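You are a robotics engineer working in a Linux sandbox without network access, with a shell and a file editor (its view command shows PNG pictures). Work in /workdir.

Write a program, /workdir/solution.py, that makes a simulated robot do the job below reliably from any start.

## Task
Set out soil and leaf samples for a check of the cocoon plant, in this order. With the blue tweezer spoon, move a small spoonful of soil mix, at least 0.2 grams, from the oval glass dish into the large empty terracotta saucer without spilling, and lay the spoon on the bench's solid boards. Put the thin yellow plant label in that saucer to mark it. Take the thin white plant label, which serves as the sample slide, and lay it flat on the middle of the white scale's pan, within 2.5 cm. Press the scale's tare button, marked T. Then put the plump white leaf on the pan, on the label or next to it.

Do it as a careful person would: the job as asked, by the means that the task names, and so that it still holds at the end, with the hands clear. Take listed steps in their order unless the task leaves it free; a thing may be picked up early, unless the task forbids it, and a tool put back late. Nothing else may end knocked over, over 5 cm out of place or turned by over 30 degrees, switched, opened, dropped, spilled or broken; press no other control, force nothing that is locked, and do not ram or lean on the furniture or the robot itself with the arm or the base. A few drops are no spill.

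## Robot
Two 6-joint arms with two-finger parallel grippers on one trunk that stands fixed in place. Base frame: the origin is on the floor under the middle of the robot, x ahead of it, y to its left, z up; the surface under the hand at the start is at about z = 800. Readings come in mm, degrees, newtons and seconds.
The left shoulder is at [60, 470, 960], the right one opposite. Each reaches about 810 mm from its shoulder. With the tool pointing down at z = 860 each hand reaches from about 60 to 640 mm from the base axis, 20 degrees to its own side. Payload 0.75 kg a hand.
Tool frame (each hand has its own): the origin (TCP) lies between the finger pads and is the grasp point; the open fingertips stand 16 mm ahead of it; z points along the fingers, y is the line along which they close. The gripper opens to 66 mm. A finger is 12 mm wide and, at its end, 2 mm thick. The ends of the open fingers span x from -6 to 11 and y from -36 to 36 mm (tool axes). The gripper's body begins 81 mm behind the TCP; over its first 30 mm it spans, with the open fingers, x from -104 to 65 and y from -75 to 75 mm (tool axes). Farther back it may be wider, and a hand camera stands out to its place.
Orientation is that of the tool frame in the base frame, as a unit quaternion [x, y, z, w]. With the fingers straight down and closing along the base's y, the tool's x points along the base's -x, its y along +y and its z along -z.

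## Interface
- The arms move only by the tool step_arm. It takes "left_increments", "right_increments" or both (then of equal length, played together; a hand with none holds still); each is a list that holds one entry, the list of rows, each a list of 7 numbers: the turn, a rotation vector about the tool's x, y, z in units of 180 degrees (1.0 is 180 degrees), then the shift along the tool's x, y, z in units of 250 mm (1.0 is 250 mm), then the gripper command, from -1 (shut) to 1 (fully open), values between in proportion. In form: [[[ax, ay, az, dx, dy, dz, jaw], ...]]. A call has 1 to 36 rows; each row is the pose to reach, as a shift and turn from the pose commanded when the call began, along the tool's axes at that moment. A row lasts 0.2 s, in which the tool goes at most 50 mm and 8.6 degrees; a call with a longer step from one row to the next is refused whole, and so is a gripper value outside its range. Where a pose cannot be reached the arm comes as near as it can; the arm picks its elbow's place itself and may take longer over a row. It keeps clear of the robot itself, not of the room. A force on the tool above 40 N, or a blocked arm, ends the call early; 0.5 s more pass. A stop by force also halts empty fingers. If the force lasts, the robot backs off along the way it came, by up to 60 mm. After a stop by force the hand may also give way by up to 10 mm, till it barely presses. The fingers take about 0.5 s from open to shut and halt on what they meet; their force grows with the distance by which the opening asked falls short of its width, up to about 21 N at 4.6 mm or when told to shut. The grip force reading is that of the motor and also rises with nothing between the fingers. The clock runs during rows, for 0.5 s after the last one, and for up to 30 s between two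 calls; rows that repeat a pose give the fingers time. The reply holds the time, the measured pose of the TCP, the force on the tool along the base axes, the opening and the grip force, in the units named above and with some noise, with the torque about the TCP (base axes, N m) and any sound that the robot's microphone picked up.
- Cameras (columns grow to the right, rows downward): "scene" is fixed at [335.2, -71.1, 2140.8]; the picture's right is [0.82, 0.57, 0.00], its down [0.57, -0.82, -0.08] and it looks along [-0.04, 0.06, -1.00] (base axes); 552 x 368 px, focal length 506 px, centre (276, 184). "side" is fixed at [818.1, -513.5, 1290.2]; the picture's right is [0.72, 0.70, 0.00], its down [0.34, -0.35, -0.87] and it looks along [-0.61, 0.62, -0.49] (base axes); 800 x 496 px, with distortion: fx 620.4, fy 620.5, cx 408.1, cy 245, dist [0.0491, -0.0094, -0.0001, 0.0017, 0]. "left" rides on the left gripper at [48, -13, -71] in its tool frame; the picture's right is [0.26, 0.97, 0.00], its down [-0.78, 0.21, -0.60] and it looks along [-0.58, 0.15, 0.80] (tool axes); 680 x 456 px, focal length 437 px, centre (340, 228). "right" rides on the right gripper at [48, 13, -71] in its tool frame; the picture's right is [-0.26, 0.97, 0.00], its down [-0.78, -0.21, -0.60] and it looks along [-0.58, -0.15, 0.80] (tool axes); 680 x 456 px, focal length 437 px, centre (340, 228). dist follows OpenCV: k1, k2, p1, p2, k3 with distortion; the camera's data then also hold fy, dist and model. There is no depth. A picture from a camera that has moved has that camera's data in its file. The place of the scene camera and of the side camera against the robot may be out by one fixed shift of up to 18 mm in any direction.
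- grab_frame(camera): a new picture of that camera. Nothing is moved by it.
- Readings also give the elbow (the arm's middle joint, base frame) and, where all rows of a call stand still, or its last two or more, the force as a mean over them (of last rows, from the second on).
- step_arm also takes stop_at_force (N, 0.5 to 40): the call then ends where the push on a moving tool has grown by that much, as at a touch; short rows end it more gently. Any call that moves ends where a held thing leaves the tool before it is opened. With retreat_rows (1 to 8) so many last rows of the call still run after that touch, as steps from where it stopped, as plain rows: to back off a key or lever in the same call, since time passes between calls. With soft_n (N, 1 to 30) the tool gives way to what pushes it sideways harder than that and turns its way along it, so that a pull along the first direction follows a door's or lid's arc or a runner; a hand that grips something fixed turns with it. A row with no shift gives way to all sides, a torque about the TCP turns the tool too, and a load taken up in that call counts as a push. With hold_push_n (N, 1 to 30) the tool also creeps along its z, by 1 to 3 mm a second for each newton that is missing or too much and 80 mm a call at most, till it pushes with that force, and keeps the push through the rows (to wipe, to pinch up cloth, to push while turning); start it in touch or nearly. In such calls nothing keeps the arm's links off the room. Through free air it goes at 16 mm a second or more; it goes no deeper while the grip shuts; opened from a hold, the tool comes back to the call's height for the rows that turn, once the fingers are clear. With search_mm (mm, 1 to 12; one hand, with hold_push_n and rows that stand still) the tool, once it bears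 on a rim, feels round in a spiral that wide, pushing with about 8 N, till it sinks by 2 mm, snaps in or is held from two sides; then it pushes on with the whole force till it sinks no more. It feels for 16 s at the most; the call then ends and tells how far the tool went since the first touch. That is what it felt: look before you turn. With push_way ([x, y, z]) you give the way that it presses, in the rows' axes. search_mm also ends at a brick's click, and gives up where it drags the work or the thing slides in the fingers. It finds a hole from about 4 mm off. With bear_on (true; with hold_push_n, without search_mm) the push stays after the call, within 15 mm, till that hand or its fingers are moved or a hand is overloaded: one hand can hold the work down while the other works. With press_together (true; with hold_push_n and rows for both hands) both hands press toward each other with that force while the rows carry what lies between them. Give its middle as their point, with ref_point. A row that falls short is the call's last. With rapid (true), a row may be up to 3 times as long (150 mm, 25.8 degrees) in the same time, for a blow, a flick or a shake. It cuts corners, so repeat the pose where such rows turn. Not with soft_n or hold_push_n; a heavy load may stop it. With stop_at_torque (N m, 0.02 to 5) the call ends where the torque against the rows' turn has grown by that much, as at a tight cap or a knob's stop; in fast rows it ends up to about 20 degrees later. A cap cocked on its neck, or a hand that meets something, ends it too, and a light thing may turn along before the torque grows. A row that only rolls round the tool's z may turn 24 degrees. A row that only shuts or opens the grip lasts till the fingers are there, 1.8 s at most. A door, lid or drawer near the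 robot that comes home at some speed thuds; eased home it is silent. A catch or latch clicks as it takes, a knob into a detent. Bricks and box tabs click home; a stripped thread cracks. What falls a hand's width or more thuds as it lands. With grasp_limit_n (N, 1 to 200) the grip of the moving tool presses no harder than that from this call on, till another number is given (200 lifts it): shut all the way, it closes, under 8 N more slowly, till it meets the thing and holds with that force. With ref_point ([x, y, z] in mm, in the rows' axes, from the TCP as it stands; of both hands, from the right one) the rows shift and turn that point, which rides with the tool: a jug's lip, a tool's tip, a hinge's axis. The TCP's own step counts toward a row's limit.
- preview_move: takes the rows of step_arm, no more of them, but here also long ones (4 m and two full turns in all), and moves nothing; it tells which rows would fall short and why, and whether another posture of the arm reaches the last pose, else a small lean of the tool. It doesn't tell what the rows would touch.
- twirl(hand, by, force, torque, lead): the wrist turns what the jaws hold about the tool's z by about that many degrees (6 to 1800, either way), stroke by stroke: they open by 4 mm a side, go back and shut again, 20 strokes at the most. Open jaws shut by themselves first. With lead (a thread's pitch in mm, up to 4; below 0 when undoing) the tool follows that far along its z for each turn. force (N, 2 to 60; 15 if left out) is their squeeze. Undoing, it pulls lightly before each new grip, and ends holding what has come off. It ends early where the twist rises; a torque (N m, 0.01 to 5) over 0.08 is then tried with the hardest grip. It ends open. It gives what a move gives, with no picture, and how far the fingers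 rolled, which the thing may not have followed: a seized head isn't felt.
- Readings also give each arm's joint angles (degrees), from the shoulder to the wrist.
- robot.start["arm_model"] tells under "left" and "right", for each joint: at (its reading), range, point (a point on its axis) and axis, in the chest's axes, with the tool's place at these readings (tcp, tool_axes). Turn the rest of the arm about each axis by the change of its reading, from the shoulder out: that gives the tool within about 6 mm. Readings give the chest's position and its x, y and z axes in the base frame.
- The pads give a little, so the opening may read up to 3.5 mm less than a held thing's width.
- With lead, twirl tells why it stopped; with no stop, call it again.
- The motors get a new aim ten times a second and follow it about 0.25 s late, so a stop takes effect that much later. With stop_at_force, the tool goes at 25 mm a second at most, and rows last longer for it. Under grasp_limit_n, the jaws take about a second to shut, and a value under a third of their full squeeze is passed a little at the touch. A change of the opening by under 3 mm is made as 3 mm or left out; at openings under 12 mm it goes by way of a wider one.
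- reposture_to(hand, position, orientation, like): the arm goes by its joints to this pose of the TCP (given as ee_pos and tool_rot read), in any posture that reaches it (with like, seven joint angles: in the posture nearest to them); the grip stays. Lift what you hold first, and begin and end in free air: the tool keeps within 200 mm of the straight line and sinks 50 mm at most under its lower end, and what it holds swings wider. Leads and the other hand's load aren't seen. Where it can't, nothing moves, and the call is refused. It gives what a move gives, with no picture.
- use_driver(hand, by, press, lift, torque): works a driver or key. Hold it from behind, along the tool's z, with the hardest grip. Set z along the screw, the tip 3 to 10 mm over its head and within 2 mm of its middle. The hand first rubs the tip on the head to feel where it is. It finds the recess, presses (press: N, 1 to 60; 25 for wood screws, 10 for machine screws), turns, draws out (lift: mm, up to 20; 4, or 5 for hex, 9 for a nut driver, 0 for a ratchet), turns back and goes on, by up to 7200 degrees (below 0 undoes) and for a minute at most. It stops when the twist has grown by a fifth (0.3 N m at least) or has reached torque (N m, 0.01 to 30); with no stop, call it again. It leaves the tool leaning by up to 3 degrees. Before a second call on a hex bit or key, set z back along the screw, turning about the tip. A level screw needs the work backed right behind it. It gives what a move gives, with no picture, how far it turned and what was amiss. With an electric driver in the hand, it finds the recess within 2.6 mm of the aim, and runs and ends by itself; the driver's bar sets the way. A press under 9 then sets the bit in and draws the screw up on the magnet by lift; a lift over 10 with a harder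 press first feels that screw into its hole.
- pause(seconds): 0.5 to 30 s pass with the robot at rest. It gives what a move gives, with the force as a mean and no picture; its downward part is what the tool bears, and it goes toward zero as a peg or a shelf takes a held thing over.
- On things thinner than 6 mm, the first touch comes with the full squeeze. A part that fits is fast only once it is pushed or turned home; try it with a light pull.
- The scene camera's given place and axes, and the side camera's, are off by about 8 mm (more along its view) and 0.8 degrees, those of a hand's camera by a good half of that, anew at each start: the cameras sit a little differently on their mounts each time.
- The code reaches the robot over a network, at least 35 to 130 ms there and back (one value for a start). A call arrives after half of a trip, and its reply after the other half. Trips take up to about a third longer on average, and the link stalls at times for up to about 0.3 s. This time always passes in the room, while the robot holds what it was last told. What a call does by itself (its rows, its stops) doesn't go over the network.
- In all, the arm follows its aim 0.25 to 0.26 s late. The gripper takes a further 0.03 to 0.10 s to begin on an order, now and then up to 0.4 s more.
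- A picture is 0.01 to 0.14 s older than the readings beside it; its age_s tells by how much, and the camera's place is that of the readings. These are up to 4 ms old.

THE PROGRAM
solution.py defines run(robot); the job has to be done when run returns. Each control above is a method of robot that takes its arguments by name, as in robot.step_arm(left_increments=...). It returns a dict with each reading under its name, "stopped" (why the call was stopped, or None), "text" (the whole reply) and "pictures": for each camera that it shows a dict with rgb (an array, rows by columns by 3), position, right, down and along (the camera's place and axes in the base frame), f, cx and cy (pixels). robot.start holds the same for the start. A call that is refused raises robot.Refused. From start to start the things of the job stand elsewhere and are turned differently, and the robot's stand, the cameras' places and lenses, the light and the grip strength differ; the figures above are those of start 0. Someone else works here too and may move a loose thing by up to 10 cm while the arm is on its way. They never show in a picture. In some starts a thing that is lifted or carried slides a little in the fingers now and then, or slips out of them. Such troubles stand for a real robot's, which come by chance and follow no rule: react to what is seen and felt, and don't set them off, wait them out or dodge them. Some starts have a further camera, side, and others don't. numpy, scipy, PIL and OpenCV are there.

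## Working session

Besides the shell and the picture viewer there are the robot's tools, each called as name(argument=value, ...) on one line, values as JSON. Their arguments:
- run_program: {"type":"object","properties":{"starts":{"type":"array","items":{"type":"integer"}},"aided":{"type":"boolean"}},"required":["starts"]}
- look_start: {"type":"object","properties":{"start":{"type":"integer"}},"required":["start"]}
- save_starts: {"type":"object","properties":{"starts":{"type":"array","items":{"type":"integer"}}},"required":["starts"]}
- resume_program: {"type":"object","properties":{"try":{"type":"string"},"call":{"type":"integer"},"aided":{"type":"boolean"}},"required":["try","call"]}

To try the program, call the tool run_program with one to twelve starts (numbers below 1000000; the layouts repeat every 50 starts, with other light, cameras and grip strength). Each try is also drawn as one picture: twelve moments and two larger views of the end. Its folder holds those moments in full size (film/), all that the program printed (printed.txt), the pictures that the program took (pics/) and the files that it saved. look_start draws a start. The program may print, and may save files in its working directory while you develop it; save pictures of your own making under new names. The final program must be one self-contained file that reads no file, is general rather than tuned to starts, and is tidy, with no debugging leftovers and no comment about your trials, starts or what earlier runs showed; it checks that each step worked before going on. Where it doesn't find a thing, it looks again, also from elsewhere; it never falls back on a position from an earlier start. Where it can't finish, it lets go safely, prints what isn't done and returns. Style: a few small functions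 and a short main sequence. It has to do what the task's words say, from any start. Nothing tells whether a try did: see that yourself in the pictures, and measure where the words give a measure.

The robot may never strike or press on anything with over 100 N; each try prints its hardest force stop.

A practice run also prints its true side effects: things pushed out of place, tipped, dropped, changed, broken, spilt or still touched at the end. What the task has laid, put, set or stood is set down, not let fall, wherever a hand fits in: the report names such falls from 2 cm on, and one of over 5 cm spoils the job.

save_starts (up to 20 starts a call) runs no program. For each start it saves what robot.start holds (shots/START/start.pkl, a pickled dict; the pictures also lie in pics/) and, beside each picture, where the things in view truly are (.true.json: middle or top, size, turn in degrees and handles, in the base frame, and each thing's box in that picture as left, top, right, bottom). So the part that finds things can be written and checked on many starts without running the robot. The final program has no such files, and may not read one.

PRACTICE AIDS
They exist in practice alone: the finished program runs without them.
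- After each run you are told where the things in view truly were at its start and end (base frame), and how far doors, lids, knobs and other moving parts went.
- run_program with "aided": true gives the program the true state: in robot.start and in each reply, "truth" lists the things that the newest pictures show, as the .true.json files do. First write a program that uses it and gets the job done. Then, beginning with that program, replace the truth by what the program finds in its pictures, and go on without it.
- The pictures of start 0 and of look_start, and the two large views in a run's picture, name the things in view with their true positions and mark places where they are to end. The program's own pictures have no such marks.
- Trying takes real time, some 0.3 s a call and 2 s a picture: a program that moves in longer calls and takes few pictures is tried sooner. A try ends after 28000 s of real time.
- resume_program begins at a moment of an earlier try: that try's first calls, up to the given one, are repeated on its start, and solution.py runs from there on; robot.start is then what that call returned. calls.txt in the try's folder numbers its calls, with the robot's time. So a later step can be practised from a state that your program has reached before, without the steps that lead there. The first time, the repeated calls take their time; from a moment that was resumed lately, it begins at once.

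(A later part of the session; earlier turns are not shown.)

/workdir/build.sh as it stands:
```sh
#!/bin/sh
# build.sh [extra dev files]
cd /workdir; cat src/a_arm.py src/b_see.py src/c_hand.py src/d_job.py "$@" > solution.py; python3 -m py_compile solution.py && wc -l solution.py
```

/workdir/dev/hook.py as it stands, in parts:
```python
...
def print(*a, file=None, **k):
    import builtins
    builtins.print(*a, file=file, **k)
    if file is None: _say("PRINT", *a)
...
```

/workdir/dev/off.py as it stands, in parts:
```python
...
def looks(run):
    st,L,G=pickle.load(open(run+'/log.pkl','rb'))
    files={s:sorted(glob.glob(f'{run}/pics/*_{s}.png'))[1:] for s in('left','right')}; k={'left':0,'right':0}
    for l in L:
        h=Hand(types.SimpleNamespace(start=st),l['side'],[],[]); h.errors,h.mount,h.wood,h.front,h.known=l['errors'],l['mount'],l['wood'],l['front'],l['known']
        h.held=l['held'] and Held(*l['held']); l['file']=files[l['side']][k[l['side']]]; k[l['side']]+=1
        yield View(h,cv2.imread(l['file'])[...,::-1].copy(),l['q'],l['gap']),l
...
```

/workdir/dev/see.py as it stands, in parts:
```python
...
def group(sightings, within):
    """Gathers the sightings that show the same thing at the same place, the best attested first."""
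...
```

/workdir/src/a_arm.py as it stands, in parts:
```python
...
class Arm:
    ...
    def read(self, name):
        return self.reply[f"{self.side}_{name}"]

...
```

run_program(starts=[3526,3577,3628,3684,3735,3788,3839,3891,3942,3993,4046,4098], aided=true)

```text
start 3526: the program ran to its end; ended at 401 s after 202 calls; force stops 0; side effects: none; picture: runs/037_start3526/film.png
truly, at the start (base frame, mm): tweezer spoon middle [311.0, -220.0, 805.0], turned 70.0 degrees; oval glass dish middle [410.0, -5.0, 826.0], turned 0.0 degrees; pot saucer middle [437.0, -205.0, 810.0], turned 178.0 degrees; potting bench top [460.0, -50.0, 800.0], turned -90.0 degrees; plant label middle [570.0, -180.0, 861.0], turned 0.0 degrees; plant label middle [576.0, 170.0, 848.0], turned 0.0 degrees; kitchen scale pan top [408.0, 240.0, 818.0], turned -90.0 degrees; kitchen scale tare button middle [304.0, 185.0, 819.0], slid to -0.0 (shut 0.0, open 2.0); cocoon plant leaf middle [517.0, 356.0, 805.0], turned 89.0 degrees; sprung prong of the tweezer spoon middle [295.0, -244.0, 805.0], turned to -0.0 degrees (shut 0.0, open 15.0); kitchen scale middle [390.0, 240.0, 809.0], turned -90.0 degrees; little terracotta pot middle [570.0, -180.0, 830.0], turned -90.0 degrees; shrivelled leaf middle [543.0, -282.0, 803.0], turned -55.0 degrees; little terracotta pot middle [620.0, 170.0, 830.0], turned -90.0 degrees; fertiliser saucer middle [625.0, 340.0, 809.0], turned -90.0 degrees; lid middle [600.0, 505.0, 894.0], turned -90.0 degrees
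truly, at the end (base frame, mm): tweezer spoon middle [314.0, -218.0, 805.0], turned 99.0 degrees; oval glass dish middle [410.0, -5.0, 826.0], turned 0.0 degrees; pot saucer middle [437.0, -205.0, 810.0], turned 178.0 degrees; potting bench top [460.0, -50.0, 800.0], turned -90.0 degrees; plant label middle [435.0, -205.0, 805.0], turned 12.0 degrees; plant label middle [408.0, 239.0, 818.0], turned 2.0 degrees; kitchen scale pan top [408.0, 240.0, 818.0], turned -90.0 degrees; kitchen scale tare button middle [304.0, 185.0, 819.0], slid to -0.0 (shut 0.0, open 2.0); cocoon plant leaf middle [404.0, 260.0, 823.0], turned -178.0 degrees; sprung prong of the tweezer spoon middle [311.0, -246.0, 805.0], turned to -0.0 degrees (shut 0.0, open 15.0); kitchen scale middle [390.0, 240.0, 809.0], turned -90.0 degrees; cream glazed pot middle [575.0, -435.0, 858.0], turned -90.0 degrees; lid middle [600.0, 505.0, 894.0], turned -90.0 degrees; shrivelled leaf middle [543.0, -282.0, 803.0], turned -55.0 degrees; fertiliser jar middle [600.0, 505.0, 849.0], turned -90.0 degrees; little terracotta pot middle [570.0, -180.0, 830.0], turned -90.0 degrees
truly, parts that move: kitchen scale tare button slides from 0 (shut) to 2 (open) mm: -0 at the start, -0 to 1.7 on the way, -0 at the end; sprung prong of the tweezer spoon turns from 0 (shut) to 15 (open) degrees: -0 at the start, -0 to -0 on the way, -0 at the end; tool drawer slides from 0 (shut) to 320 (open) mm: 0 at the start, 0 to 0 on the way, 0 at the end
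All done.

start 3577: the program ran to its end; ended at 403 s after 210 calls; force stops 0; side effects: none; picture: runs/037_start3577/film.png
truly, at the start (base frame, mm): tweezer spoon middle [287.0, -185.0, 805.0], turned 138.0 degrees; oval glass dish middle [410.0, -5.0, 826.0], turned 0.0 degrees; pot saucer middle [430.0, -210.0, 810.0], turned -90.0 degrees; potting bench top [460.0, -50.0, 800.0], turned -90.0 degrees; plant label middle [570.0, -180.0, 861.0], turned 0.0 degrees; plant label middle [576.0, 170.0, 848.0], turned 0.0 degrees; kitchen scale pan top [408.0, 240.0, 818.0], turned -90.0 degrees; kitchen scale tare button middle [304.0, 185.0, 819.0], slid to -0.0 (shut 0.0, open 2.0); cocoon plant leaf middle [514.0, 376.0, 805.0], turned -9.0 degrees; kitchen scale middle [390.0, 240.0, 809.0], turned -90.0 degrees; sprung prong of the tweezer spoon middle [303.0, -209.0, 805.0], turned to -0.0 degrees (shut 0.0, open 15.0); little terracotta pot middle [570.0, -180.0, 830.0], turned -90.0 degrees; tool drawer middle [416.0, -50.0, 705.0], slid to 0.0 (shut 0.0, open 320.0); little terracotta pot middle [620.0, 170.0, 830.0], turned -90.0 degrees; shrivelled leaf middle [543.0, -282.0, 803.0], turned -55.0 degrees; fertiliser saucer middle [625.0, 340.0, 809.0], turned -90.0 degrees
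truly, at the end (base frame, mm): tweezer spoon middle [271.0, -189.0, 805.0], turned 99.0 degrees; oval glass dish middle [410.0, -5.0, 826.0], turned 0.0 degrees; pot saucer middle [430.0, -210.0, 810.0], turned -90.0 degrees; potting bench top [460.0, -50.0, 800.0], turned -90.0 degrees; plant label middle [428.0, -216.0, 805.0], turned 2.0 degrees; plant label middle [407.0, 239.0, 818.0], turned 1.0 degrees; kitchen scale pan top [408.0, 240.0, 818.0], turned -90.0 degrees; kitchen scale tare button middle [304.0, 185.0, 819.0], slid to -0.0 (shut 0.0, open 2.0); cocoon plant leaf middle [410.0, 259.0, 823.0], turned 2.0 degrees; kitchen scale middle [390.0, 240.0, 809.0], turned -90.0 degrees; sprung prong of the tweezer spoon middle [269.0, -217.0, 805.0], turned to -0.0 degrees (shut 0.0, open 15.0); cream glazed pot middle [575.0, -435.0, 858.0], turned -90.0 degrees; lid middle [600.0, 505.0, 894.0], turned -90.0 degrees; shrivelled leaf middle [543.0, -282.0, 803.0], turned -55.0 degrees; fertiliser jar middle [600.0, 505.0, 849.0], turned -90.0 degrees; label drawer middle [417.0, 488.0, 705.0], slid to 0.0 (shut 0.0, open 320.0)
truly, parts that move: kitchen scale tare button slides from 0 (shut) to 2 (open) mm: -0 at the start, -0 to 1.6 on the way, -0 at the end; sprung prong of the tweezer spoon turns from 0 (shut) to 15 (open) degrees: -0 at the start, -0 to -0 on the way, -0 at the end; tool drawer slides from 0 (shut) to 320 (open) mm: 0 at the start, 0 to 0 on the way, 0 at the end; cloth drawer slides from 0 (shut) to 320 (open) mm: 0 at the start, 0 to 0 on the way, 0 at the end; label drawer slides from 0 (shut) to 320 (open) mm: 0 at the start, 0 to 0 on the way, 0 at the end
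All done.

start 3628: the program ran to its end; ended at 401 s after 203 calls; force stops 0; side effects: none; picture: runs/037_start3628/film.png
truly, at the start (base frame, mm): tweezer spoon middle [266.0, -286.0, 805.0], turned 132.0 degrees; oval glass dish middle [410.0, -55.0, 826.0], turned 0.0 degrees; pot saucer middle [433.0, -305.0, 810.0], turned -95.0 degrees; potting bench top [460.0, -100.0, 800.0], turned -90.0 degrees; plant label middle [570.0, -230.0, 861.0], turned 0.0 degrees; plant label middle [576.0, 120.0, 848.0], turned 0.0 degrees; kitchen scale pan top [408.0, 190.0, 818.0], turned -90.0 degrees; kitchen scale tare button middle [304.0, 135.0, 819.0], slid to -0.0 (shut 0.0, open 2.0); cocoon plant leaf middle [537.0, 322.0, 805.0], turned -106.0 degrees; kitchen scale middle [390.0, 190.0, 809.0], turned -90.0 degrees; sprung prong of the tweezer spoon middle [279.0, -312.0, 805.0], turned to -0.0 degrees (shut 0.0, open 15.0); little terracotta pot middle [570.0, -230.0, 830.0], turned -90.0 degrees; little terracotta pot middle [620.0, 120.0, 830.0], turned -90.0 degrees; shrivelled leaf middle [543.0, -332.0, 803.0], turned -55.0 degrees; fertiliser saucer middle [625.0, 290.0, 809.0], turned -90.0 degrees; lid middle [600.0, 455.0, 894.0], turned -90.0 degrees
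truly, at the end (base frame, mm): tweezer spoon middle [265.0, -287.0, 805.0], turned 99.0 degrees; oval glass dish middle [410.0, -55.0, 826.0], turned 0.0 degrees; pot saucer middle [433.0, -305.0, 810.0], turned -95.0 degrees; potting bench top [460.0, -100.0, 800.0], turned -90.0 degrees; plant label middle [427.0, -310.0, 808.0], turned -31.0 degrees; plant label middle [409.0, 189.0, 818.0], turned 2.0 degrees; kitchen scale pan top [408.0, 190.0, 818.0], turned -90.0 degrees; kitchen scale tare button middle [304.0, 135.0, 819.0], slid to -0.0 (shut 0.0, open 2.0); cocoon plant leaf middle [405.0, 212.0, 823.0], turned -179.0 degrees; sprung prong of the tweezer spoon middle [263.0, -315.0, 805.0], turned to -0.0 degrees (shut 0.0, open 15.0); kitchen scale middle [390.0, 190.0, 809.0], turned -90.0 degrees; lid middle [600.0, 455.0, 894.0], turned -90.0 degrees; shrivelled leaf middle [543.0, -332.0, 803.0], turned -55.0 degrees; cream glazed pot middle [575.0, -485.0, 858.0], turned -90.0 degrees; fertiliser jar middle [600.0, 455.0, 849.0], turned -90.0 degrees; little terracotta pot middle [570.0, -230.0, 830.0], turned -90.0 degrees
truly, parts that move: kitchen scale tare button slides from 0 (shut) to 2 (open) mm: -0 at the start, -0 to 1.7 on the way, -0 at the end; sprung prong of the tweezer spoon turns from 0 (shut) to 15 (open) degrees: -0 at the start, -0 to -0 on the way, -0 at the end; tool drawer slides from 0 (shut) to 320 (open) mm: 0 at the start, 0 to 0 on the way, 0 at the end
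All done.

start 3684: the program ran to its end; ended at 386 s after 201 calls; force stops 0; side effects: none; picture: runs/037_start3684/film.png
truly, at the start (base frame, mm): tweezer spoon middle [328.0, -247.0, 805.0], turned 88.0 degrees; oval glass dish middle [460.0, -5.0, 826.0], turned 0.0 degrees; pot saucer middle [454.0, -233.0, 810.0], turned -26.0 degrees; potting bench top [510.0, -50.0, 800.0], turned -90.0 degrees; plant label middle [620.0, -180.0, 861.0], turned 0.0 degrees; plant label middle [626.0, 170.0, 848.0], turned 0.0 degrees; kitchen scale pan top [458.0, 240.0, 818.0], turned -90.0 degrees; kitchen scale tare button middle [354.0, 185.0, 819.0], slid to -0.0 (shut 0.0, open 2.0); cocoon plant leaf middle [529.0, 364.0, 805.0], turned -32.0 degrees; sprung prong of the tweezer spoon middle [321.0, -275.0, 805.0], turned to -0.0 degrees (shut 0.0, open 15.0); kitchen scale middle [440.0, 240.0, 809.0], turned -90.0 degrees; little terracotta pot middle [620.0, -180.0, 830.0], turned -90.0 degrees; shrivelled leaf middle [593.0, -282.0, 803.0], turned -55.0 degrees
truly, at the end (base frame, mm): tweezer spoon middle [328.0, -248.0, 805.0], turned 99.0 degrees; oval glass dish middle [460.0, -5.0, 826.0], turned 0.0 degrees; pot saucer middle [454.0, -233.0, 810.0], turned -26.0 degrees; potting bench top [510.0, -50.0, 800.0], turned -90.0 degrees; plant label middle [451.0, -240.0, 805.0], turned 0.0 degrees; plant label middle [459.0, 237.0, 818.0], turned 1.0 degrees; kitchen scale pan top [458.0, 240.0, 818.0], turned -90.0 degrees; kitchen scale tare button middle [354.0, 185.0, 819.0], slid to -0.0 (shut 0.0, open 2.0); cocoon plant leaf middle [459.0, 264.0, 823.0], turned 2.0 degrees; sprung prong of the tweezer spoon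 middle [326.0, -277.0, 805.0], turned to -0.0 degrees (shut 0.0, open 15.0); kitchen scale middle [440.0, 240.0, 809.0], turned -90.0 degrees; cream glazed pot middle [625.0, -435.0, 858.0], turned -90.0 degrees; shrivelled leaf middle [593.0, -282.0, 803.0], turned -55.0 degrees; lid middle [650.0, 505.0, 894.0], turned -90.0 degrees; fertiliser jar middle [650.0, 505.0, 849.0], turned -90.0 degrees
truly, parts that move: kitchen scale tare button slides from 0 (shut) to 2 (open) mm: -0 at the start, -0 to 1.2 on the way, -0 at the end; sprung prong of the tweezer spoon turns from 0 (shut) to 15 (open) degrees: -0 at the start, -0 to -0 on the way, -0 at the end; label drawer slides from 0 (shut) to 320 (open) mm: 0 at the start, 0 to 0 on the way, 0 at the end; tool drawer slides from 0 (shut) to 320 (open) mm: 0 at the start, 0 to 0 on the way, 0 at the end; cloth drawer slides from 0 (shut) to 320 (open) mm: 0 at the start, 0 to 0 on the way, 0 at the end; dial turns from 0 (shut) to 355 (open) degrees: 0 at the start, 0 to 0 on the way, 0 at the end
All done.

start 3735: the program ran to its end; ended at 395 s after 205 calls; force stops 0; side effects: none; picture: runs/037_start3735/film.png
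truly, at the start (base frame, mm): tweezer spoon middle [294.0, -300.0, 805.0], turned 118.0 degrees; oval glass dish middle [410.0, -55.0, 826.0], turned 0.0 degrees; pot saucer middle [430.0, -260.0, 810.0], turned -90.0 degrees; potting bench top [460.0, -100.0, 800.0], turned -90.0 degrees; plant label middle [570.0, -230.0, 861.0], turned 0.0 degrees; plant label middle [576.0, 120.0, 848.0], turned 0.0 degrees; kitchen scale pan top [408.0, 190.0, 818.0], turned -90.0 degrees; kitchen scale tare button middle [304.0, 135.0, 819.0], slid to -0.0 (shut 0.0, open 2.0); cocoon plant leaf middle [501.0, 320.0, 805.0], turned -180.0 degrees; kitchen scale middle [390.0, 190.0, 809.0], turned -90.0 degrees; sprung prong of the tweezer spoon middle [301.0, -327.0, 805.0], turned to -0.0 degrees (shut 0.0, open 15.0); little terracotta pot middle [570.0, -230.0, 830.0], turned -90.0 degrees; shrivelled leaf middle [543.0, -332.0, 803.0], turned -55.0 degrees; little terracotta pot middle [620.0, 120.0, 830.0], turned -90.0 degrees; fertiliser saucer middle [625.0, 290.0, 809.0], turned -90.0 degrees; cream glazed pot middle [575.0, -485.0, 858.0], turned -90.0 degrees
truly, at the end (base frame, mm): tweezer spoon middle [298.0, -300.0, 805.0], turned 98.0 degrees; oval glass dish middle [410.0, -55.0, 826.0], turned 0.0 degrees; pot saucer middle [430.0, -260.0, 810.0], turned -90.0 degrees; potting bench top [460.0, -100.0, 800.0], turned -90.0 degrees; plant label middle [425.0, -268.0, 805.0], turned -17.0 degrees; plant label middle [408.0, 188.0, 818.0], turned 2.0 degrees; kitchen scale pan top [408.0, 190.0, 818.0], turned -90.0 degrees; kitchen scale tare button middle [304.0, 135.0, 819.0], slid to -0.0 (shut 0.0, open 2.0); cocoon plant leaf middle [403.0,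 210.0, 823.0], turned -179.0 degrees; sprung prong of the tweezer spoon middle [295.0, -328.0, 805.0], turned to -0.0 degrees (shut 0.0, open 15.0); kitchen scale middle [390.0, 190.0, 809.0], turned -90.0 degrees; lid middle [600.0, 455.0, 894.0], turned -90.0 degrees; shrivelled leaf middle [543.0, -332.0, 803.0], turned -55.0 degrees; cream glazed pot middle [575.0, -485.0, 858.0], turned -90.0 degrees; fertiliser jar middle [600.0, 455.0, 849.0], turned -90.0 degrees; little terracotta pot middle [570.0, -230.0, 830.0], turned -90.0 degrees
truly, parts that move: kitchen scale tare button slides from 0 (shut) to 2 (open) mm: -0 at the start, -0 to 1.9 on the way, -0 at the end; sprung prong of the tweezer spoon turns from 0 (shut) to 15 (open) degrees: -0 at the start, -0 to -0 on the way, -0 at the end; tool drawer slides from 0 (shut) to 320 (open) mm: 0 at the start, 0 to 0 on the way, 0 at the end
All done.

start 3788: the program ran to its end; ended at 389 s after 202 calls; force stops 0; side effects: none; picture: runs/037_start3788/film.png
truly, at the start (base frame, mm): tweezer spoon middle [335.0, -208.0, 805.0], turned 88.0 degrees; oval glass dish middle [410.0, 45.0, 826.0], turned 0.0 degrees; pot saucer middle [430.0, -160.0, 810.0], turned -90.0 degrees; potting bench top [460.0, 0.0, 800.0], turned -90.0 degrees; plant label middle [570.0, -130.0, 861.0], turned 0.0 degrees; plant label middle [576.0, 220.0, 848.0], turned 0.0 degrees; kitchen scale pan top [408.0, 290.0, 818.0], turned -90.0 degrees; kitchen scale tare button middle [304.0, 235.0, 819.0], slid to -0.0 (shut 0.0, open 2.0); cocoon plant leaf middle [544.0, 245.0, 805.0], turned 63.0 degrees; kitchen scale middle [390.0, 290.0, 809.0], turned -90.0 degrees; sprung prong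 of the tweezer spoon middle [327.0, -236.0, 805.0], turned to -0.0 degrees (shut 0.0, open 15.0); little terracotta pot middle [570.0, -130.0, 830.0], turned -90.0 degrees; shrivelled leaf middle [543.0, -232.0, 803.0], turned -55.0 degrees; little terracotta pot middle [620.0, 220.0, 830.0], turned -90.0 degrees; tool drawer middle [416.0, 0.0, 705.0], slid to 0.0 (shut 0.0, open 320.0); fertiliser saucer middle [625.0, 390.0, 809.0], turned -90.0 degrees
truly, at the end (base frame, mm): tweezer spoon middle [333.0, -214.0, 805.0], turned 100.0 degrees; oval glass dish middle [410.0, 45.0, 826.0], turned 0.0 degrees; pot saucer middle [430.0, -160.0, 810.0], turned -90.0 degrees; potting bench top [460.0, 0.0, 800.0], turned -90.0 degrees; plant label middle [423.0, -168.0, 805.0], turned -30.0 degrees; plant label middle [410.0, 291.0, 818.0], turned 0.0 degrees; kitchen scale pan top [408.0, 290.0, 818.0], turned -90.0 degrees; kitchen scale tare button middle [304.0, 235.0, 819.0], slid to -0.0 (shut 0.0, open 2.0); cocoon plant leaf middle [407.0, 315.0, 823.0], turned -1.0 degrees; kitchen scale middle [390.0, 290.0, 809.0], turned -90.0 degrees; sprung prong of the tweezer spoon middle [332.0, -242.0, 805.0], turned to -0.0 degrees (shut 0.0, open 15.0); cream glazed pot middle [575.0, -385.0, 858.0], turned -90.0 degrees; lid middle [600.0, 555.0, 894.0], turned -90.0 degrees; shrivelled leaf middle [543.0, -232.0, 803.0], turned -55.0 degrees; pebble cup middle [575.0, -545.0, 838.0], turned -90.0 degrees; fertiliser jar middle [600.0, 555.0, 849.0], turned -90.0 degrees
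truly, parts that move: kitchen scale tare button slides from 0 (shut) to 2 (open) mm: -0 at the start, -0 to 2 on the way, -0 at the end; sprung prong of the tweezer spoon turns from 0 (shut) to 15 (open) degrees: -0 at the start, -0 to -0 on the way, -0 at the end; tool drawer slides from 0 (shut) to 320 (open) mm: 0 at the start, 0 to 0 on the way, 0 at the end; label drawer slides from 0 (shut) to 320 (open) mm: 0 at the start, 0 to 0 on the way, 0 at the end
All done.

start 3839: the program ran to its end; ended at 397 s after 211 calls; force stops 0; side effects: none; picture: runs/037_start3839/film.png
truly, at the start (base frame, mm): tweezer spoon middle [248.0, -254.0, 805.0], turned 99.0 degrees; oval glass dish middle [364.0, 8.0, 826.0], turned 177.0 degrees; pot saucer middle [430.0, -210.0, 810.0], turned -90.0 degrees; potting bench top [460.0, -50.0, 800.0], turned -90.0 degrees; plant label middle [570.0, -180.0, 861.0], turned 0.0 degrees; plant label middle [576.0, 170.0, 848.0], turned 0.0 degrees; kitchen scale pan top [408.0, 240.0, 818.0], turned -90.0 degrees; kitchen scale tare button middle [304.0, 185.0, 819.0], slid to -0.0 (shut 0.0, open 2.0); cocoon plant leaf middle [581.0, 242.0, 805.0], turned -147.0 degrees; kitchen scale middle [390.0, 240.0, 809.0], turned -90.0 degrees; sprung prong of the tweezer spoon middle [246.0, -282.0, 805.0], turned to -0.0 degrees (shut 0.0, open 15.0); little terracotta pot middle [620.0, 170.0, 830.0], turned -90.0 degrees; little terracotta pot middle [570.0, -180.0, 830.0], turned -90.0 degrees; shrivelled leaf middle [543.0, -282.0, 803.0], turned -55.0 degrees; fertiliser saucer middle [625.0, 340.0, 809.0], turned -90.0 degrees; lid middle [600.0, 505.0, 894.0], turned -90.0 degrees
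truly, at the end (base frame, mm): tweezer spoon middle [264.0, -254.0, 805.0], turned 99.0 degrees; oval glass dish middle [364.0, 8.0, 826.0], turned 177.0 degrees; pot saucer middle [430.0, -210.0, 810.0], turned -90.0 degrees; potting bench top [460.0, -50.0, 800.0], turned -90.0 degrees; plant label middle [429.0, -215.0, 805.0], turned 0.0 degrees; plant label middle [410.0, 237.0, 818.0], turned 2.0 degrees; kitchen scale pan top [408.0, 240.0, 818.0], turned -90.0 degrees; kitchen scale tare button middle [304.0, 185.0, 819.0], slid to -0.0 (shut 0.0, open 2.0); cocoon plant leaf middle [408.0, 258.0, 823.0], turned 177.0 degrees; sprung prong of the tweezer spoon middle [262.0, -283.0, 805.0], turned to -0.0 degrees (shut 0.0, open 15.0); kitchen scale middle [390.0, 240.0, 809.0], turned -90.0 degrees; cream glazed pot middle [575.0, -435.0, 858.0], turned -90.0 degrees; lid middle [600.0, 505.0, 894.0], turned -90.0 degrees; shrivelled leaf middle [543.0, -282.0, 803.0], turned -55.0 degrees; fertiliser jar middle [600.0, 505.0, 849.0], turned -90.0 degrees; little terracotta pot middle [570.0, -180.0, 830.0], turned -90.0 degrees
truly, parts that move: kitchen scale tare button slides from 0 (shut) to 2 (open) mm: -0 at the start, -0 to 1.2 on the way, -0 at the end; sprung prong of the tweezer spoon turns from 0 (shut) to 15 (open) degrees: -0 at the start, -0 to -0 on the way, -0 at the end; tool drawer slides from 0 (shut) to 320 (open) mm: 0 at the start, 0 to 0 on the way, 0 at the end
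All done.

start 3891: the program ran to its end; ended at 378 s after 198 calls; force stops 0; side effects: none; picture: runs/037_start3891/film.png
truly, at the start (base frame, mm): tweezer spoon middle [293.0, -291.0, 805.0], turned 115.0 degrees; oval glass dish middle [410.0, -5.0, 826.0], turned 0.0 degrees; pot saucer middle [426.0, -215.0, 810.0], turned 5.0 degrees; potting bench top [460.0, -50.0, 800.0], turned -90.0 degrees; plant label middle [570.0, -180.0, 861.0], turned 0.0 degrees; plant label middle [576.0, 170.0, 848.0], turned 0.0 degrees; kitchen scale pan top [408.0, 240.0, 818.0], turned -90.0 degrees; kitchen scale tare button middle [304.0, 185.0, 819.0], slid to -0.0 (shut 0.0, open 2.0); cocoon plant leaf middle [562.0, 257.0, 805.0], turned -178.0 degrees; kitchen scale middle [390.0, 240.0, 809.0], turned -90.0 degrees; little terracotta pot middle [620.0, 170.0, 830.0], turned -90.0 degrees; sprung prong of the tweezer spoon middle [299.0, -319.0, 805.0], turned to -0.0 degrees (shut 0.0, open 15.0); tool drawer middle [416.0, -50.0, 705.0], slid to 0.0 (shut 0.0, open 320.0); little terracotta pot middle [570.0, -180.0, 830.0], turned -90.0 degrees; fertiliser saucer middle [625.0, 340.0, 809.0], turned -90.0 degrees; shrivelled leaf middle [543.0, -282.0, 803.0], turned -55.0 degrees
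truly, at the end (base frame, mm): tweezer spoon middle [292.0, -290.0, 805.0], turned 99.0 degrees; oval glass dish middle [410.0, -5.0, 826.0], turned 0.0 degrees; pot saucer middle [426.0, -215.0, 810.0], turned 5.0 degrees; potting bench top [460.0, -50.0, 800.0], turned -90.0 degrees; plant label middle [424.0, -220.0, 805.0], turned -2.0 degrees; plant label middle [408.0, 242.0, 818.0], turned 2.0 degrees; kitchen scale pan top [408.0, 240.0, 818.0], turned -90.0 degrees; kitchen scale tare button middle [304.0, 185.0, 819.0], slid to -0.0 (shut 0.0, open 2.0); cocoon plant leaf middle [405.0, 262.0, 823.0], turned -177.0 degrees; sprung prong of the tweezer spoon middle [290.0, -319.0, 805.0], turned to -0.0 degrees (shut 0.0, open 15.0); kitchen scale middle [390.0, 240.0, 809.0], turned -90.0 degrees; cream glazed pot middle [575.0, -435.0, 858.0], turned -90.0 degrees; lid middle [600.0, 505.0, 894.0], turned -90.0 degrees; shrivelled leaf middle [543.0, -282.0, 803.0], turned -55.0 degrees; fertiliser jar middle [600.0, 505.0, 849.0], turned -90.0 degrees; label drawer middle [417.0, 488.0, 705.0], slid to 0.0 (shut 0.0, open 320.0)
truly, parts that move: kitchen scale tare button slides from 0 (shut) to 2 (open) mm: -0 at the start, -0 to 2 on the way, -0 at the end; sprung prong of the tweezer spoon turns from 0 (shut) to 15 (open) degrees: -0 at the start, -0 to -0 on the way, -0 at the end; tool drawer slides from 0 (shut) to 320 (open) mm: 0 at the start, 0 to 0 on the way, 0 at the end; label drawer slides from 0 (shut) to 320 (open) mm: 0 at the start, 0 to 0 on the way, 0 at the end; cloth drawer slides from 0 (shut) to 320 (open) mm: 0 at the start, 0 to 0 on the way, 0 at the end
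All done.

start 3942: the program ran to its end; ended at 393 s after 202 calls; force stops 0; side effects: none; picture: runs/037_start3942/film.png
truly, at the start (base frame, mm): tweezer spoon middle [292.0, -210.0, 805.0], turned 91.0 degrees; oval glass dish middle [367.0, 20.0, 826.0], turned 1.0 degrees; pot saucer middle [430.0, -210.0, 810.0], turned -90.0 degrees; potting bench top [460.0, -50.0, 800.0], turned -90.0 degrees; plant label middle [570.0, -180.0, 861.0], turned 0.0 degrees; plant label middle [576.0, 170.0, 848.0], turned 0.0 degrees; kitchen scale pan top [408.0, 240.0, 818.0], turned -90.0 degrees; kitchen scale tare button middle [304.0, 185.0, 819.0], slid to -0.0 (shut 0.0, open 2.0); cocoon plant leaf middle [541.0, 217.0, 805.0], turned 83.0 degrees; sprung prong of the tweezer spoon middle [286.0, -238.0, 805.0], turned to -0.0 degrees (shut 0.0, open 15.0); kitchen scale middle [390.0, 240.0, 809.0], turned -90.0 degrees; little terracotta pot middle [570.0, -180.0, 830.0], turned -90.0 degrees; shrivelled leaf middle [543.0, -282.0, 803.0], turned -55.0 degrees; little terracotta pot middle [620.0, 170.0, 830.0], turned -90.0 degrees
truly, at the end (base frame, mm): tweezer spoon middle [294.0, -212.0, 805.0], turned 100.0 degrees; oval glass dish middle [367.0, 20.0, 826.0], turned 1.0 degrees; pot saucer middle [430.0, -210.0, 810.0], turned -90.0 degrees; potting bench top [460.0, -50.0, 800.0], turned -90.0 degrees; plant label middle [430.0, -218.0, 805.0], turned -3.0 degrees; plant label middle [408.0, 240.0, 818.0], turned 0.0 degrees; kitchen scale pan top [408.0, 240.0, 818.0], turned -90.0 degrees; kitchen scale tare button middle [304.0, 185.0, 819.0], slid to -0.0 (shut 0.0, open 2.0); cocoon plant leaf middle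 [404.0, 259.0, 823.0], turned -178.0 degrees; sprung prong of the tweezer spoon middle [292.0, -241.0, 805.0], turned to -0.0 degrees (shut 0.0, open 15.0); kitchen scale middle [390.0, 240.0, 809.0], turned -90.0 degrees; cream glazed pot middle [575.0, -435.0, 858.0], turned -90.0 degrees; lid middle [600.0, 505.0, 894.0], turned -90.0 degrees; shrivelled leaf middle [543.0, -282.0, 803.0], turned -55.0 degrees; fertiliser jar middle [600.0, 505.0, 849.0], turned -90.0 degrees; label drawer middle [417.0, 488.0, 705.0], slid to 0.0 (shut 0.0, open 320.0)
truly, parts that move: kitchen scale tare button slides from 0 (shut) to 2 (open) mm: -0 at the start, -0 to 1.7 on the way, -0 at the end; sprung prong of the tweezer spoon turns from 0 (shut) to 15 (open) degrees: -0 at the start, -0 to -0 on the way, -0 at the end; label drawer slides from 0 (shut) to 320 (open) mm: 0 at the start, 0 to 0 on the way, 0 at the end; tool drawer slides from 0 (shut) to 320 (open) mm: 0 at the start, 0 to 0 on the way, 0 at the end; cloth drawer slides from 0 (shut) to 320 (open) mm: 0 at the start, 0 to 0 on the way, 0 at the end
All done.

start 3993: the program ran to its end; ended at 414 s after 216 calls; force stops 0; side effects: none; picture: runs/037_start3993/film.png
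truly, at the start (base frame, mm): tweezer spoon middle [302.0, -359.0, 805.0], turned 105.0 degrees; oval glass dish middle [410.0, -55.0, 826.0], turned 0.0 degrees; pot saucer middle [432.0, -275.0, 810.0], turned 1.0 degrees; potting bench top [460.0, -100.0, 800.0], turned -90.0 degrees; plant label middle [570.0, -230.0, 861.0], turned 0.0 degrees; plant label middle [576.0, 120.0, 848.0], turned 0.0 degrees; kitchen scale pan top [408.0, 190.0, 818.0], turned -90.0 degrees; kitchen scale tare button middle [304.0, 135.0, 819.0], slid to -0.0 (shut 0.0, open 2.0); cocoon plant leaf middle [553.0, 174.0, 805.0], turned -61.0 degrees; kitchen scale middle [390.0, 190.0, 809.0], turned -90.0 degrees; little terracotta pot middle [570.0, -230.0, 830.0], turned -90.0 degrees; little terracotta pot middle [620.0, 120.0, 830.0], turned -90.0 degrees; sprung prong of the tweezer spoon middle [303.0, -387.0, 805.0], turned to -0.0 degrees (shut 0.0, open 15.0); tool drawer middle [416.0, -100.0, 705.0], slid to 0.0 (shut 0.0, open 320.0); shrivelled leaf middle [543.0, -332.0, 803.0], turned -55.0 degrees; fertiliser saucer middle [625.0, 290.0, 809.0], turned -90.0 degrees
truly, at the end (base frame, mm): tweezer spoon middle [303.0, -358.0, 805.0], turned 99.0 degrees; oval glass dish middle [410.0, -55.0, 826.0], turned 0.0 degrees; pot saucer middle [432.0, -275.0, 810.0], turned 0.0 degrees; potting bench top [460.0, -100.0, 800.0], turned -90.0 degrees; plant label middle [430.0, -282.0, 805.0], turned 0.0 degrees; plant label middle [407.0, 188.0, 818.0], turned 3.0 degrees; kitchen scale pan top [408.0, 190.0, 818.0], turned -90.0 degrees; kitchen scale tare button middle [304.0, 135.0, 819.0], slid to -0.0 (shut 0.0, open 2.0); cocoon plant leaf middle [410.0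, 215.0, 823.0], turned 2.0 degrees; sprung prong of the tweezer spoon middle [301.0, -387.0, 805.0], turned to -0.0 degrees (shut 0.0, open 15.0); kitchen scale middle [390.0, 190.0, 809.0], turned -90.0 degrees; lid middle [600.0, 455.0, 894.0], turned -90.0 degrees; shrivelled leaf middle [543.0, -332.0, 803.0], turned -55.0 degrees; cream glazed pot middle [575.0, -485.0, 858.0], turned -90.0 degrees; fertiliser jar middle [600.0, 455.0, 849.0], turned -90.0 degrees; label drawer middle [417.0, 438.0, 705.0], slid to 0.0 (shut 0.0, open 320.0)
truly, parts that move: kitchen scale tare button slides from 0 (shut) to 2 (open) mm: -0 at the start, -0 to 1.7 on the way, -0 at the end; sprung prong of the tweezer spoon turns from 0 (shut) to 15 (open) degrees: -0 at the start, -0 to -0 on the way, -0 at the end; tool drawer slides from 0 (shut) to 320 (open) mm: 0 at the start, 0 to 0 on the way, 0 at the end; label drawer slides from 0 (shut) to 320 (open) mm: 0 at the start, 0 to 0 on the way, 0 at the end
All done.

start 4046: the program ran to its end; ended at 388 s after 196 calls; force stops 0; side effects: none; picture: runs/037_start4046/film.png
truly, at the start (base frame, mm): tweezer spoon middle [271.0, -179.0, 805.0], turned 150.0 degrees; oval glass dish middle [410.0, -5.0, 826.0], turned 0.0 degrees; pot saucer middle [434.0, -255.0, 810.0], turned 176.0 degrees; potting bench top [460.0, -50.0, 800.0], turned -90.0 degrees; plant label middle [570.0, -180.0, 861.0], turned 0.0 degrees; plant label middle [576.0, 170.0, 848.0], turned 0.0 degrees; kitchen scale pan top [408.0, 240.0, 818.0], turned -90.0 degrees; kitchen scale tare button middle [304.0, 185.0, 819.0], slid to -0.0 (shut 0.0, open 2.0); cocoon plant leaf middle [537.0, 216.0, 805.0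], turned 158.0 degrees; sprung prong of the tweezer spoon middle [292.0, -199.0, 805.0], turned to -0.0 degrees (shut 0.0, open 15.0); kitchen scale middle [390.0, 240.0, 809.0], turned -90.0 degrees; little terracotta pot middle [570.0, -180.0, 830.0], turned -90.0 degrees; tool drawer middle [416.0, -50.0, 705.0], slid to 0.0 (shut 0.0, open 320.0); shrivelled leaf middle [543.0, -282.0, 803.0], turned -55.0 degrees; little terracotta pot middle [620.0, 170.0, 830.0], turned -90.0 degrees; fertiliser saucer middle [625.0, 340.0, 809.0], turned -90.0 degrees
truly, at the end (base frame, mm): tweezer spoon middle [272.0, -196.0, 805.0], turned 99.0 degrees; oval glass dish middle [410.0, -5.0, 826.0], turned 0.0 degrees; pot saucer middle [434.0, -254.0, 810.0], turned 175.0 degrees; potting bench top [460.0, -50.0, 800.0], turned -90.0 degrees; plant label middle [435.0, -276.0, 811.0], turned 11.0 degrees; plant label middle [409.0, 239.0, 818.0], turned 2.0 degrees; kitchen scale pan top [408.0, 240.0, 818.0], turned -90.0 degrees; kitchen scale tare button middle [304.0, 185.0, 819.0], slid to -0.0 (shut 0.0, open 2.0); cocoon plant leaf middle [405.0, 260.0, 823.0], turned -178.0 degrees; kitchen scale middle [390.0, 240.0, 809.0], turned -90.0 degrees; sprung prong of the tweezer spoon middle [269.0, -224.0, 805.0], turned to -0.0 degrees (shut 0.0, open 15.0); cream glazed pot middle [575.0, -435.0, 858.0], turned -90.0 degrees; lid middle [600.0, 505.0, 894.0], turned -90.0 degrees; shrivelled leaf middle [543.0, -282.0, 803.0], turned -55.0 degrees; fertiliser jar middle [600.0, 505.0, 849.0], turned -90.0 degrees; little terracotta pot middle [570.0, -180.0, 830.0], turned -90.0 degrees
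truly, parts that move: kitchen scale tare button slides from 0 (shut) to 2 (open) mm: -0 at the start, -0 to 2 on the way, -0 at the end; sprung prong of the tweezer spoon turns from 0 (shut) to 15 (open) degrees: -0 at the start, -0 to -0 on the way, -0 at the end; tool drawer slides from 0 (shut) to 320 (open) mm: 0 at the start, 0 to 0 on the way, 0 at the end; cloth drawer slides from 0 (shut) to 320 (open) mm: 0 at the start, 0 to 0 on the way, 0 at the end
All done.

start 4098: the program ran to its end; ended at 390 s after 197 calls; force stops 0; side effects: none; picture: runs/037_start4098/film.png
truly, at the start (base frame, mm): tweezer spoon middle [246.0, -273.0, 805.0], turned 106.0 degrees; oval glass dish middle [410.0, -5.0, 826.0], turned 0.0 degrees; pot saucer middle [430.0, -210.0, 810.0], turned -90.0 degrees; potting bench top [460.0, -50.0, 800.0], turned -90.0 degrees; plant label middle [570.0, -180.0, 861.0], turned 0.0 degrees; plant label middle [576.0, 170.0, 848.0], turned 0.0 degrees; kitchen scale pan top [408.0, 240.0, 818.0], turned -90.0 degrees; kitchen scale tare button middle [304.0, 185.0, 819.0], slid to -0.0 (shut 0.0, open 2.0); cocoon plant leaf middle [577.0, 235.0, 805.0], turned 3.0 degrees; kitchen scale middle [390.0, 240.0, 809.0], turned -90.0 degrees; sprung prong of the tweezer spoon middle [247.0, -301.0, 805.0], turned to -0.0 degrees (shut 0.0, open 15.0); little terracotta pot middle [570.0, -180.0, 830.0], turned -90.0 degrees; little terracotta pot middle [620.0, 170.0, 830.0], turned -90.0 degrees; shrivelled leaf middle [543.0, -282.0, 803.0], turned -55.0 degrees; tool drawer middle [416.0, -50.0, 705.0], slid to 0.0 (shut 0.0, open 320.0); fertiliser saucer middle [625.0, 340.0, 809.0], turned -90.0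 degrees
truly, at the end (base frame, mm): tweezer spoon middle [279.0, -274.0, 805.0], turned 99.0 degrees; oval glass dish middle [410.0, -5.0, 826.0], turned 0.0 degrees; pot saucer middle [430.0, -210.0, 810.0], turned -90.0 degrees; potting bench top [460.0, -50.0, 800.0], turned -90.0 degrees; plant label middle [431.0, -220.0, 805.0], turned 13.0 degrees; plant label middle [409.0, 238.0, 818.0], turned 2.0 degrees; kitchen scale pan top [408.0, 240.0, 818.0], turned -90.0 degrees; kitchen scale tare button middle [304.0, 185.0, 819.0], slid to -0.0 (shut 0.0, open 2.0); cocoon plant leaf middle [410.0, 259.0, 823.0], turned -1.0 degrees; sprung prong of the tweezer spoon middle [276.0, -303.0, 805.0], turned to -0.0 degrees (shut 0.0, open 15.0); kitchen scale middle [390.0, 240.0, 809.0], turned -90.0 degrees; lid middle [600.0, 505.0, 894.0], turned -90.0 degrees; cream glazed pot middle [575.0, -435.0, 858.0], turned -90.0 degrees; shrivelled leaf middle [543.0, -282.0, 803.0], turned -55.0 degrees; fertiliser jar middle [600.0, 505.0, 849.0], turned -90.0 degrees; fertiliser saucer middle [625.0, 340.0, 809.0], turned -90.0 degrees
truly, parts that move: kitchen scale tare button slides from 0 (shut) to 2 (open) mm: -0 at the start, -0 to 1 on the way, -0 at the end; sprung prong of the tweezer spoon turns from 0 (shut) to 15 (open) degrees: -0 at the start, -0 to -0 on the way, -0 at the end; tool drawer slides from 0 (shut) to 320 (open) mm: 0 at the start, 0 to 0 on the way, 0 at the end; cloth drawer slides from 0 (shut) to 320 (open) mm: 0 at the start, 0 to 0 on the way, 0 at the end
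All done.
```

```bash
cd /workdir && python3 tools/sum.py 037; grep -A12 "locate yellow" runs/037_start4046/dev.txt | cut -c1-170; cat > /tmp/m1.py <<'E'
exec(open('/workdir/dev/off.py').read())
ims=[]
L=[(v,l) for v,l in looks('/workdir/runs/037_start4046') if l['side']=='right']
ims=[v.rgb[...,::-1] for v,l in (L[-5],L[-2],L[-1])]
ims.append([v for v,l in looks('/workdir/runs/037_start3628') if l['side']=='right'][-1].rgb[...,::-1])
cv2.imwrite('/workdir/view/a.png',np.vstack([np.hstack(ims[:2]),np.hstack(ims[2:4])]))
E
python3 /tmp/m1.py
```

```text
3526 (401s) Sr; g0; g398; g490; 82:off[0.6 1.6 6.7]; Sl; m158 [13 -1 ]; m157 [13 -2 ]; m682 [ 2 14 ]
3577 (403s) Sr; g0; g458; g452; Sl; m163 [11 -2 ]; m167 [11 -2 ]; m697 [ 6 13 ]
3628 (401s) Sr; g0; g591; g611; Sl; 133:~ white label [576, 120, 848] -> [576, 117, 849] 4 75; m176 [13 -1 ]; m172 [13 -0 ]; m661 [ 2 15 ]
3684 (386s) Sr; g0; g375; g383; Sl; 137:~ white label [626, 170, 848] -> [626, 167, 849] 0 76; m159 [13 -2 ]; m161 [14 -3 ]; m528 [ 5 17 ]
3735 (395s) Sr; g0; g606; g580; Sl; 136:~ white label [576, 120, 848] -> [573, 116, 848] 4 72; m176 [11 -2 ]; m173 [12 -2 ]; m735 [ 2 12 ]
3788 (389s) Sr; g0; g1044; g1043; 82:~ yellow label [570, -130, 861] -> [570, -134, 861] 0 0; Sl; m158 [15 1 ]; m159 [15 1 ]; m576 [ 4 19 ]
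3839 (397s) Sr; g0; g399; g342; Sl; m168 [15 -2 ]; m169 [15 -2 ]; m723 [ 6 11 ]
3891 (378s) Sr; g0; g923; g902; Sl; m178 [12 2 ]; m175 [12 2 ]; m765 [ 2 15 ]
3942 (393s) Sr; g0; g547; g577; Sl; m158 [12 -0 ]; m156 [12 0 ]; m659 [ 3 13 ]
3993 (414s) Sr; g0; g428; g497; Sl; 139:~ white label [576, 120, 848] -> [576, 116, 848] 6 75; m178 [11 -0 ]; m183 [11 -1 ]; m614 [ 5 17 ]
4046 (388s) Sr; g0; g448; g460; 91:~ yellow label [433, -268, 811] -> [434, -272, 811] 8 14; 92:~ yellow label [434, -272, 811] -> [435, -276, 811] 11 26; Sl; m159 [13 -0 ]; m159 [13 -0 ]; m703 [ 4 14 ]
4098 (390s) Sr; g0; g570; g526; Sl; m160 [14 -1 ]; m159 [13 -1 ]; m645 [ 7 13 ]
[70 163s] locate yellow label (576.9 -177.3 861.0 | -0 -0) m0.96 true [570.0, -180.0, 861.0] y0.0 t0
[70 163s]   way cost 0.3 room 44 z axis [ 0.42 -0.   -0.91]
[76 170s]   track yellow label (578.0 -177.9 861.0 | 0 -0) m0.97 d1.2 true [570.0, -180.0, 861.0] y0.0 t0
[80 175s]   closed in, off by [-1.4 -1.6 -2.2] force [-15.3, -9.3, 2.9]
[81 178s]   grip 0 -> 15.8 tip [ 575.2 -180.   853.3]
[82 180s]   way cost 0.5 room 28 z axis [ 0.41 -0.   -0.91]
[85 185s]       held yellow label [-6.9 -4.5 -0.6] yaw/tilt 0.0 0 exp (438.9 -262.5 846.5 | 0 0) gap 15.8
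[85 185s]   track saucer (439.2 -253.3 800.0 | -152 -0) m0.90 d0.3 true [434.0, -255.0, 810.0] y175.0 t0
[88 189s]   closed in, off by [-0.6  0.2 -0.1] force [1.7, 3.5, 7.6]
[89 190s]   grip 28 -> 27.8 tip [ 436.2 -263.9  808.2]
[90 192s] == mark_saucer None
[91 194s]     ~ yellow label [433.0, -268.0, 811.0] -> [434.0, -272.0, 811.0] 8.0 14
[92 197s]     ~ yellow label [434.0, -272.0, 811.0] -> [435.0, -276.0, 811.0] 11.0 26
```

View /workdir/view/a.png

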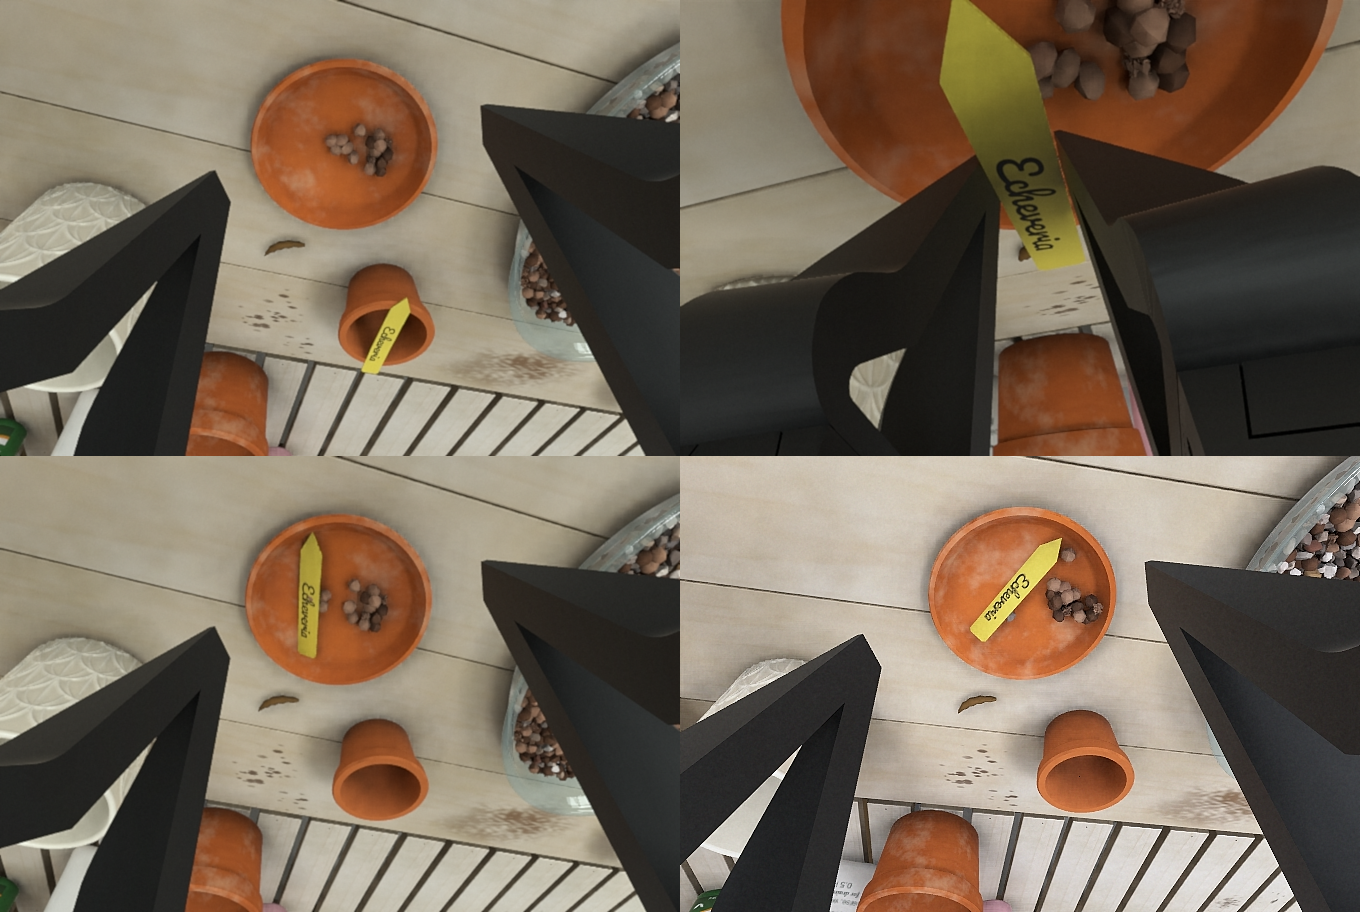

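```bash
cd /workdir && cat > /tmp/m7.py <<'E'
import glob,re,numpy as np
np.set_printoptions(precision=1,suppress=True,linewidth=200)
for b in('035','036','037'):
  R=[]
  for d in sorted(glob.glob('/workdir/runs/%s_*'%b)):
    T=open(d+'/dev.txt').read()
    m=re.search(r'locate white label \(([-\d.]+) ([-\d.]+) .*?true \[([-\d.]+), ([-\d.]+).*\n.*way cost.*\n.*track white label \(([-\d.]+) ([-\d.]+).*\n.*off by \[(.*?)\].*\n(.*~.*\n)?.*grip 0 -> ([\d.]+) tip \[(.*?)\]',T)
    h=re.search(r'held white label \[(.*?)\] yaw/tilt (\S+) (\S+)',T)
    if m:
        g=m.groups(); off=np.array(g[6].split(),float); tip=np.array(g[9].split(),float)
        R.append([float(g[5])-float(g[1]),off[1],tip[1]-float(g[5]),bool(g[7]),float(h.group(2))])
  R=np.array(R); print(b,'track-locate y, off y, tip-track y, nudged, yaw held'); print(R.T)
E
python3 /tmp/m7.py; grep -A8 "locate white" runs/037_start3735/dev.txt | cut -c1-170
```

```text
035 track-locate y, off y, tip-track y, nudged, yaw held
[[ 0.8  0.1  0.6  0.9  0.3  0.5  0.6  0.8  1.   0.5  0.9]
 [-2.7 -0.1 -1.6 -0.8 -0.5 -1.5 -0.3 -0.1 -1.2  0.5 -2.1]
 [-4.3 -0.3 -2.3 -1.3 -1.6 -2.  -1.1  0.3 -1.2  0.1 -3.3]
 [ 1.   0.   0.   0.   0.   0.   0.   0.   0.   0.   1. ]
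 [-1.   0.   0.  30.  -2.  -1.  -2.  -1.   0.   0.   2. ]]
036 track-locate y, off y, tip-track y, nudged, yaw held
[[ 0.5  2.1  0.1  0.4  0.4 -0.1 -0.6  0.1 -0.1  0.7  0.1  1.1]
 [-0.2 -1.  -2.2  0.1 -0.8  0.9  0.5 -0.3  0.9 -0.6  0.7  0.4]
 [-1.1 -0.7 -3.2 -0.1 -1.   0.8  0.8 -0.1  0.2 -0.5  1.  -0.1]
 [ 0.   0.   0.   0.   0.   0.   0.   0.   0.   0.   0.   0. ]
 [-1.  -1.  -1.   0.   0.   0.  -1.   0.  -1.  -1.  -1.   0. ]]
037 track-locate y, off y, tip-track y, nudged, yaw held
[[ 0.4 -0.2  0.5  1.2 -0.1  1.   0.5 -0.7 -0.2 -0.7 -1.   0.9]
 [-1.  -0.6 -1.6 -1.9 -2.2  0.1 -0.7  0.2 -0.2 -1.3  0.  -0. ]
 [-1.  -0.5 -1.7 -2.8 -2.2  0.2 -1.   1.3 -0.2 -1.8  0.3  0.6]
 [ 0.   0.   1.   1.   1.   0.   0.   0.   0.   1.   0.   0. ]
 [ 1.   2.   2.   0.   3.   1.   2.   2.   1.   3.   2.   3. ]]
[127 270s] locate white label (568.8 118.4 848.5 | 2 -76) m0.96 true [576.0, 120.0, 848.0] y0.0 t76
[127 270s]   way cost 0.0 room 18 z axis [ 0.87  0.03 -0.5 ]
[129 276s]   track white label (568.8 118.3 848.5 | 2 -76) m0.98 d0.1 true [576.0, 120.0, 848.0] y0.0 t76
[135 284s]   closed in, off by [-1.3 -2.2  2.3] force [-11.9, 8.7, 4.2]
[136 286s]     ~ white label [576.0, 120.0, 848.0] -> [573.0, 116.0, 848.0] 4.0 72
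[136 286s]   grip 0 -> 15.8 tip [579.  116.1 886.2]
[137 288s]   way cost 0.0 room 37 z axis [-0.28 -0.01 -0.96]
[139 293s]       held white label [ 7.7 -2.4 -5.1] yaw/tilt 3.0 8 exp (401.3 188.2 859.1 | 2 -0) gap 15.8
[139 293s]   track scale (382.6 189.4 800.0 | 179 -0) m1.00 d0.6 true [390.0, 190.0, 809.0] y-90.0 t0
```

```bash
cd /workdir && cp -r src old/src_0800 && ./build.sh && grep -n -i -E "truth|pickle|open\(|debug|TODO|start [0-9]|run [0-9]" solution.py; python3 -m pyflakes solution.py 2>&1 | head; md5sum solution.py
```

```text
1245 solution.py
python3.13: No module named pyflakes
91c4c6e0aa0723778d9bffa8069b072d  solution.py
```

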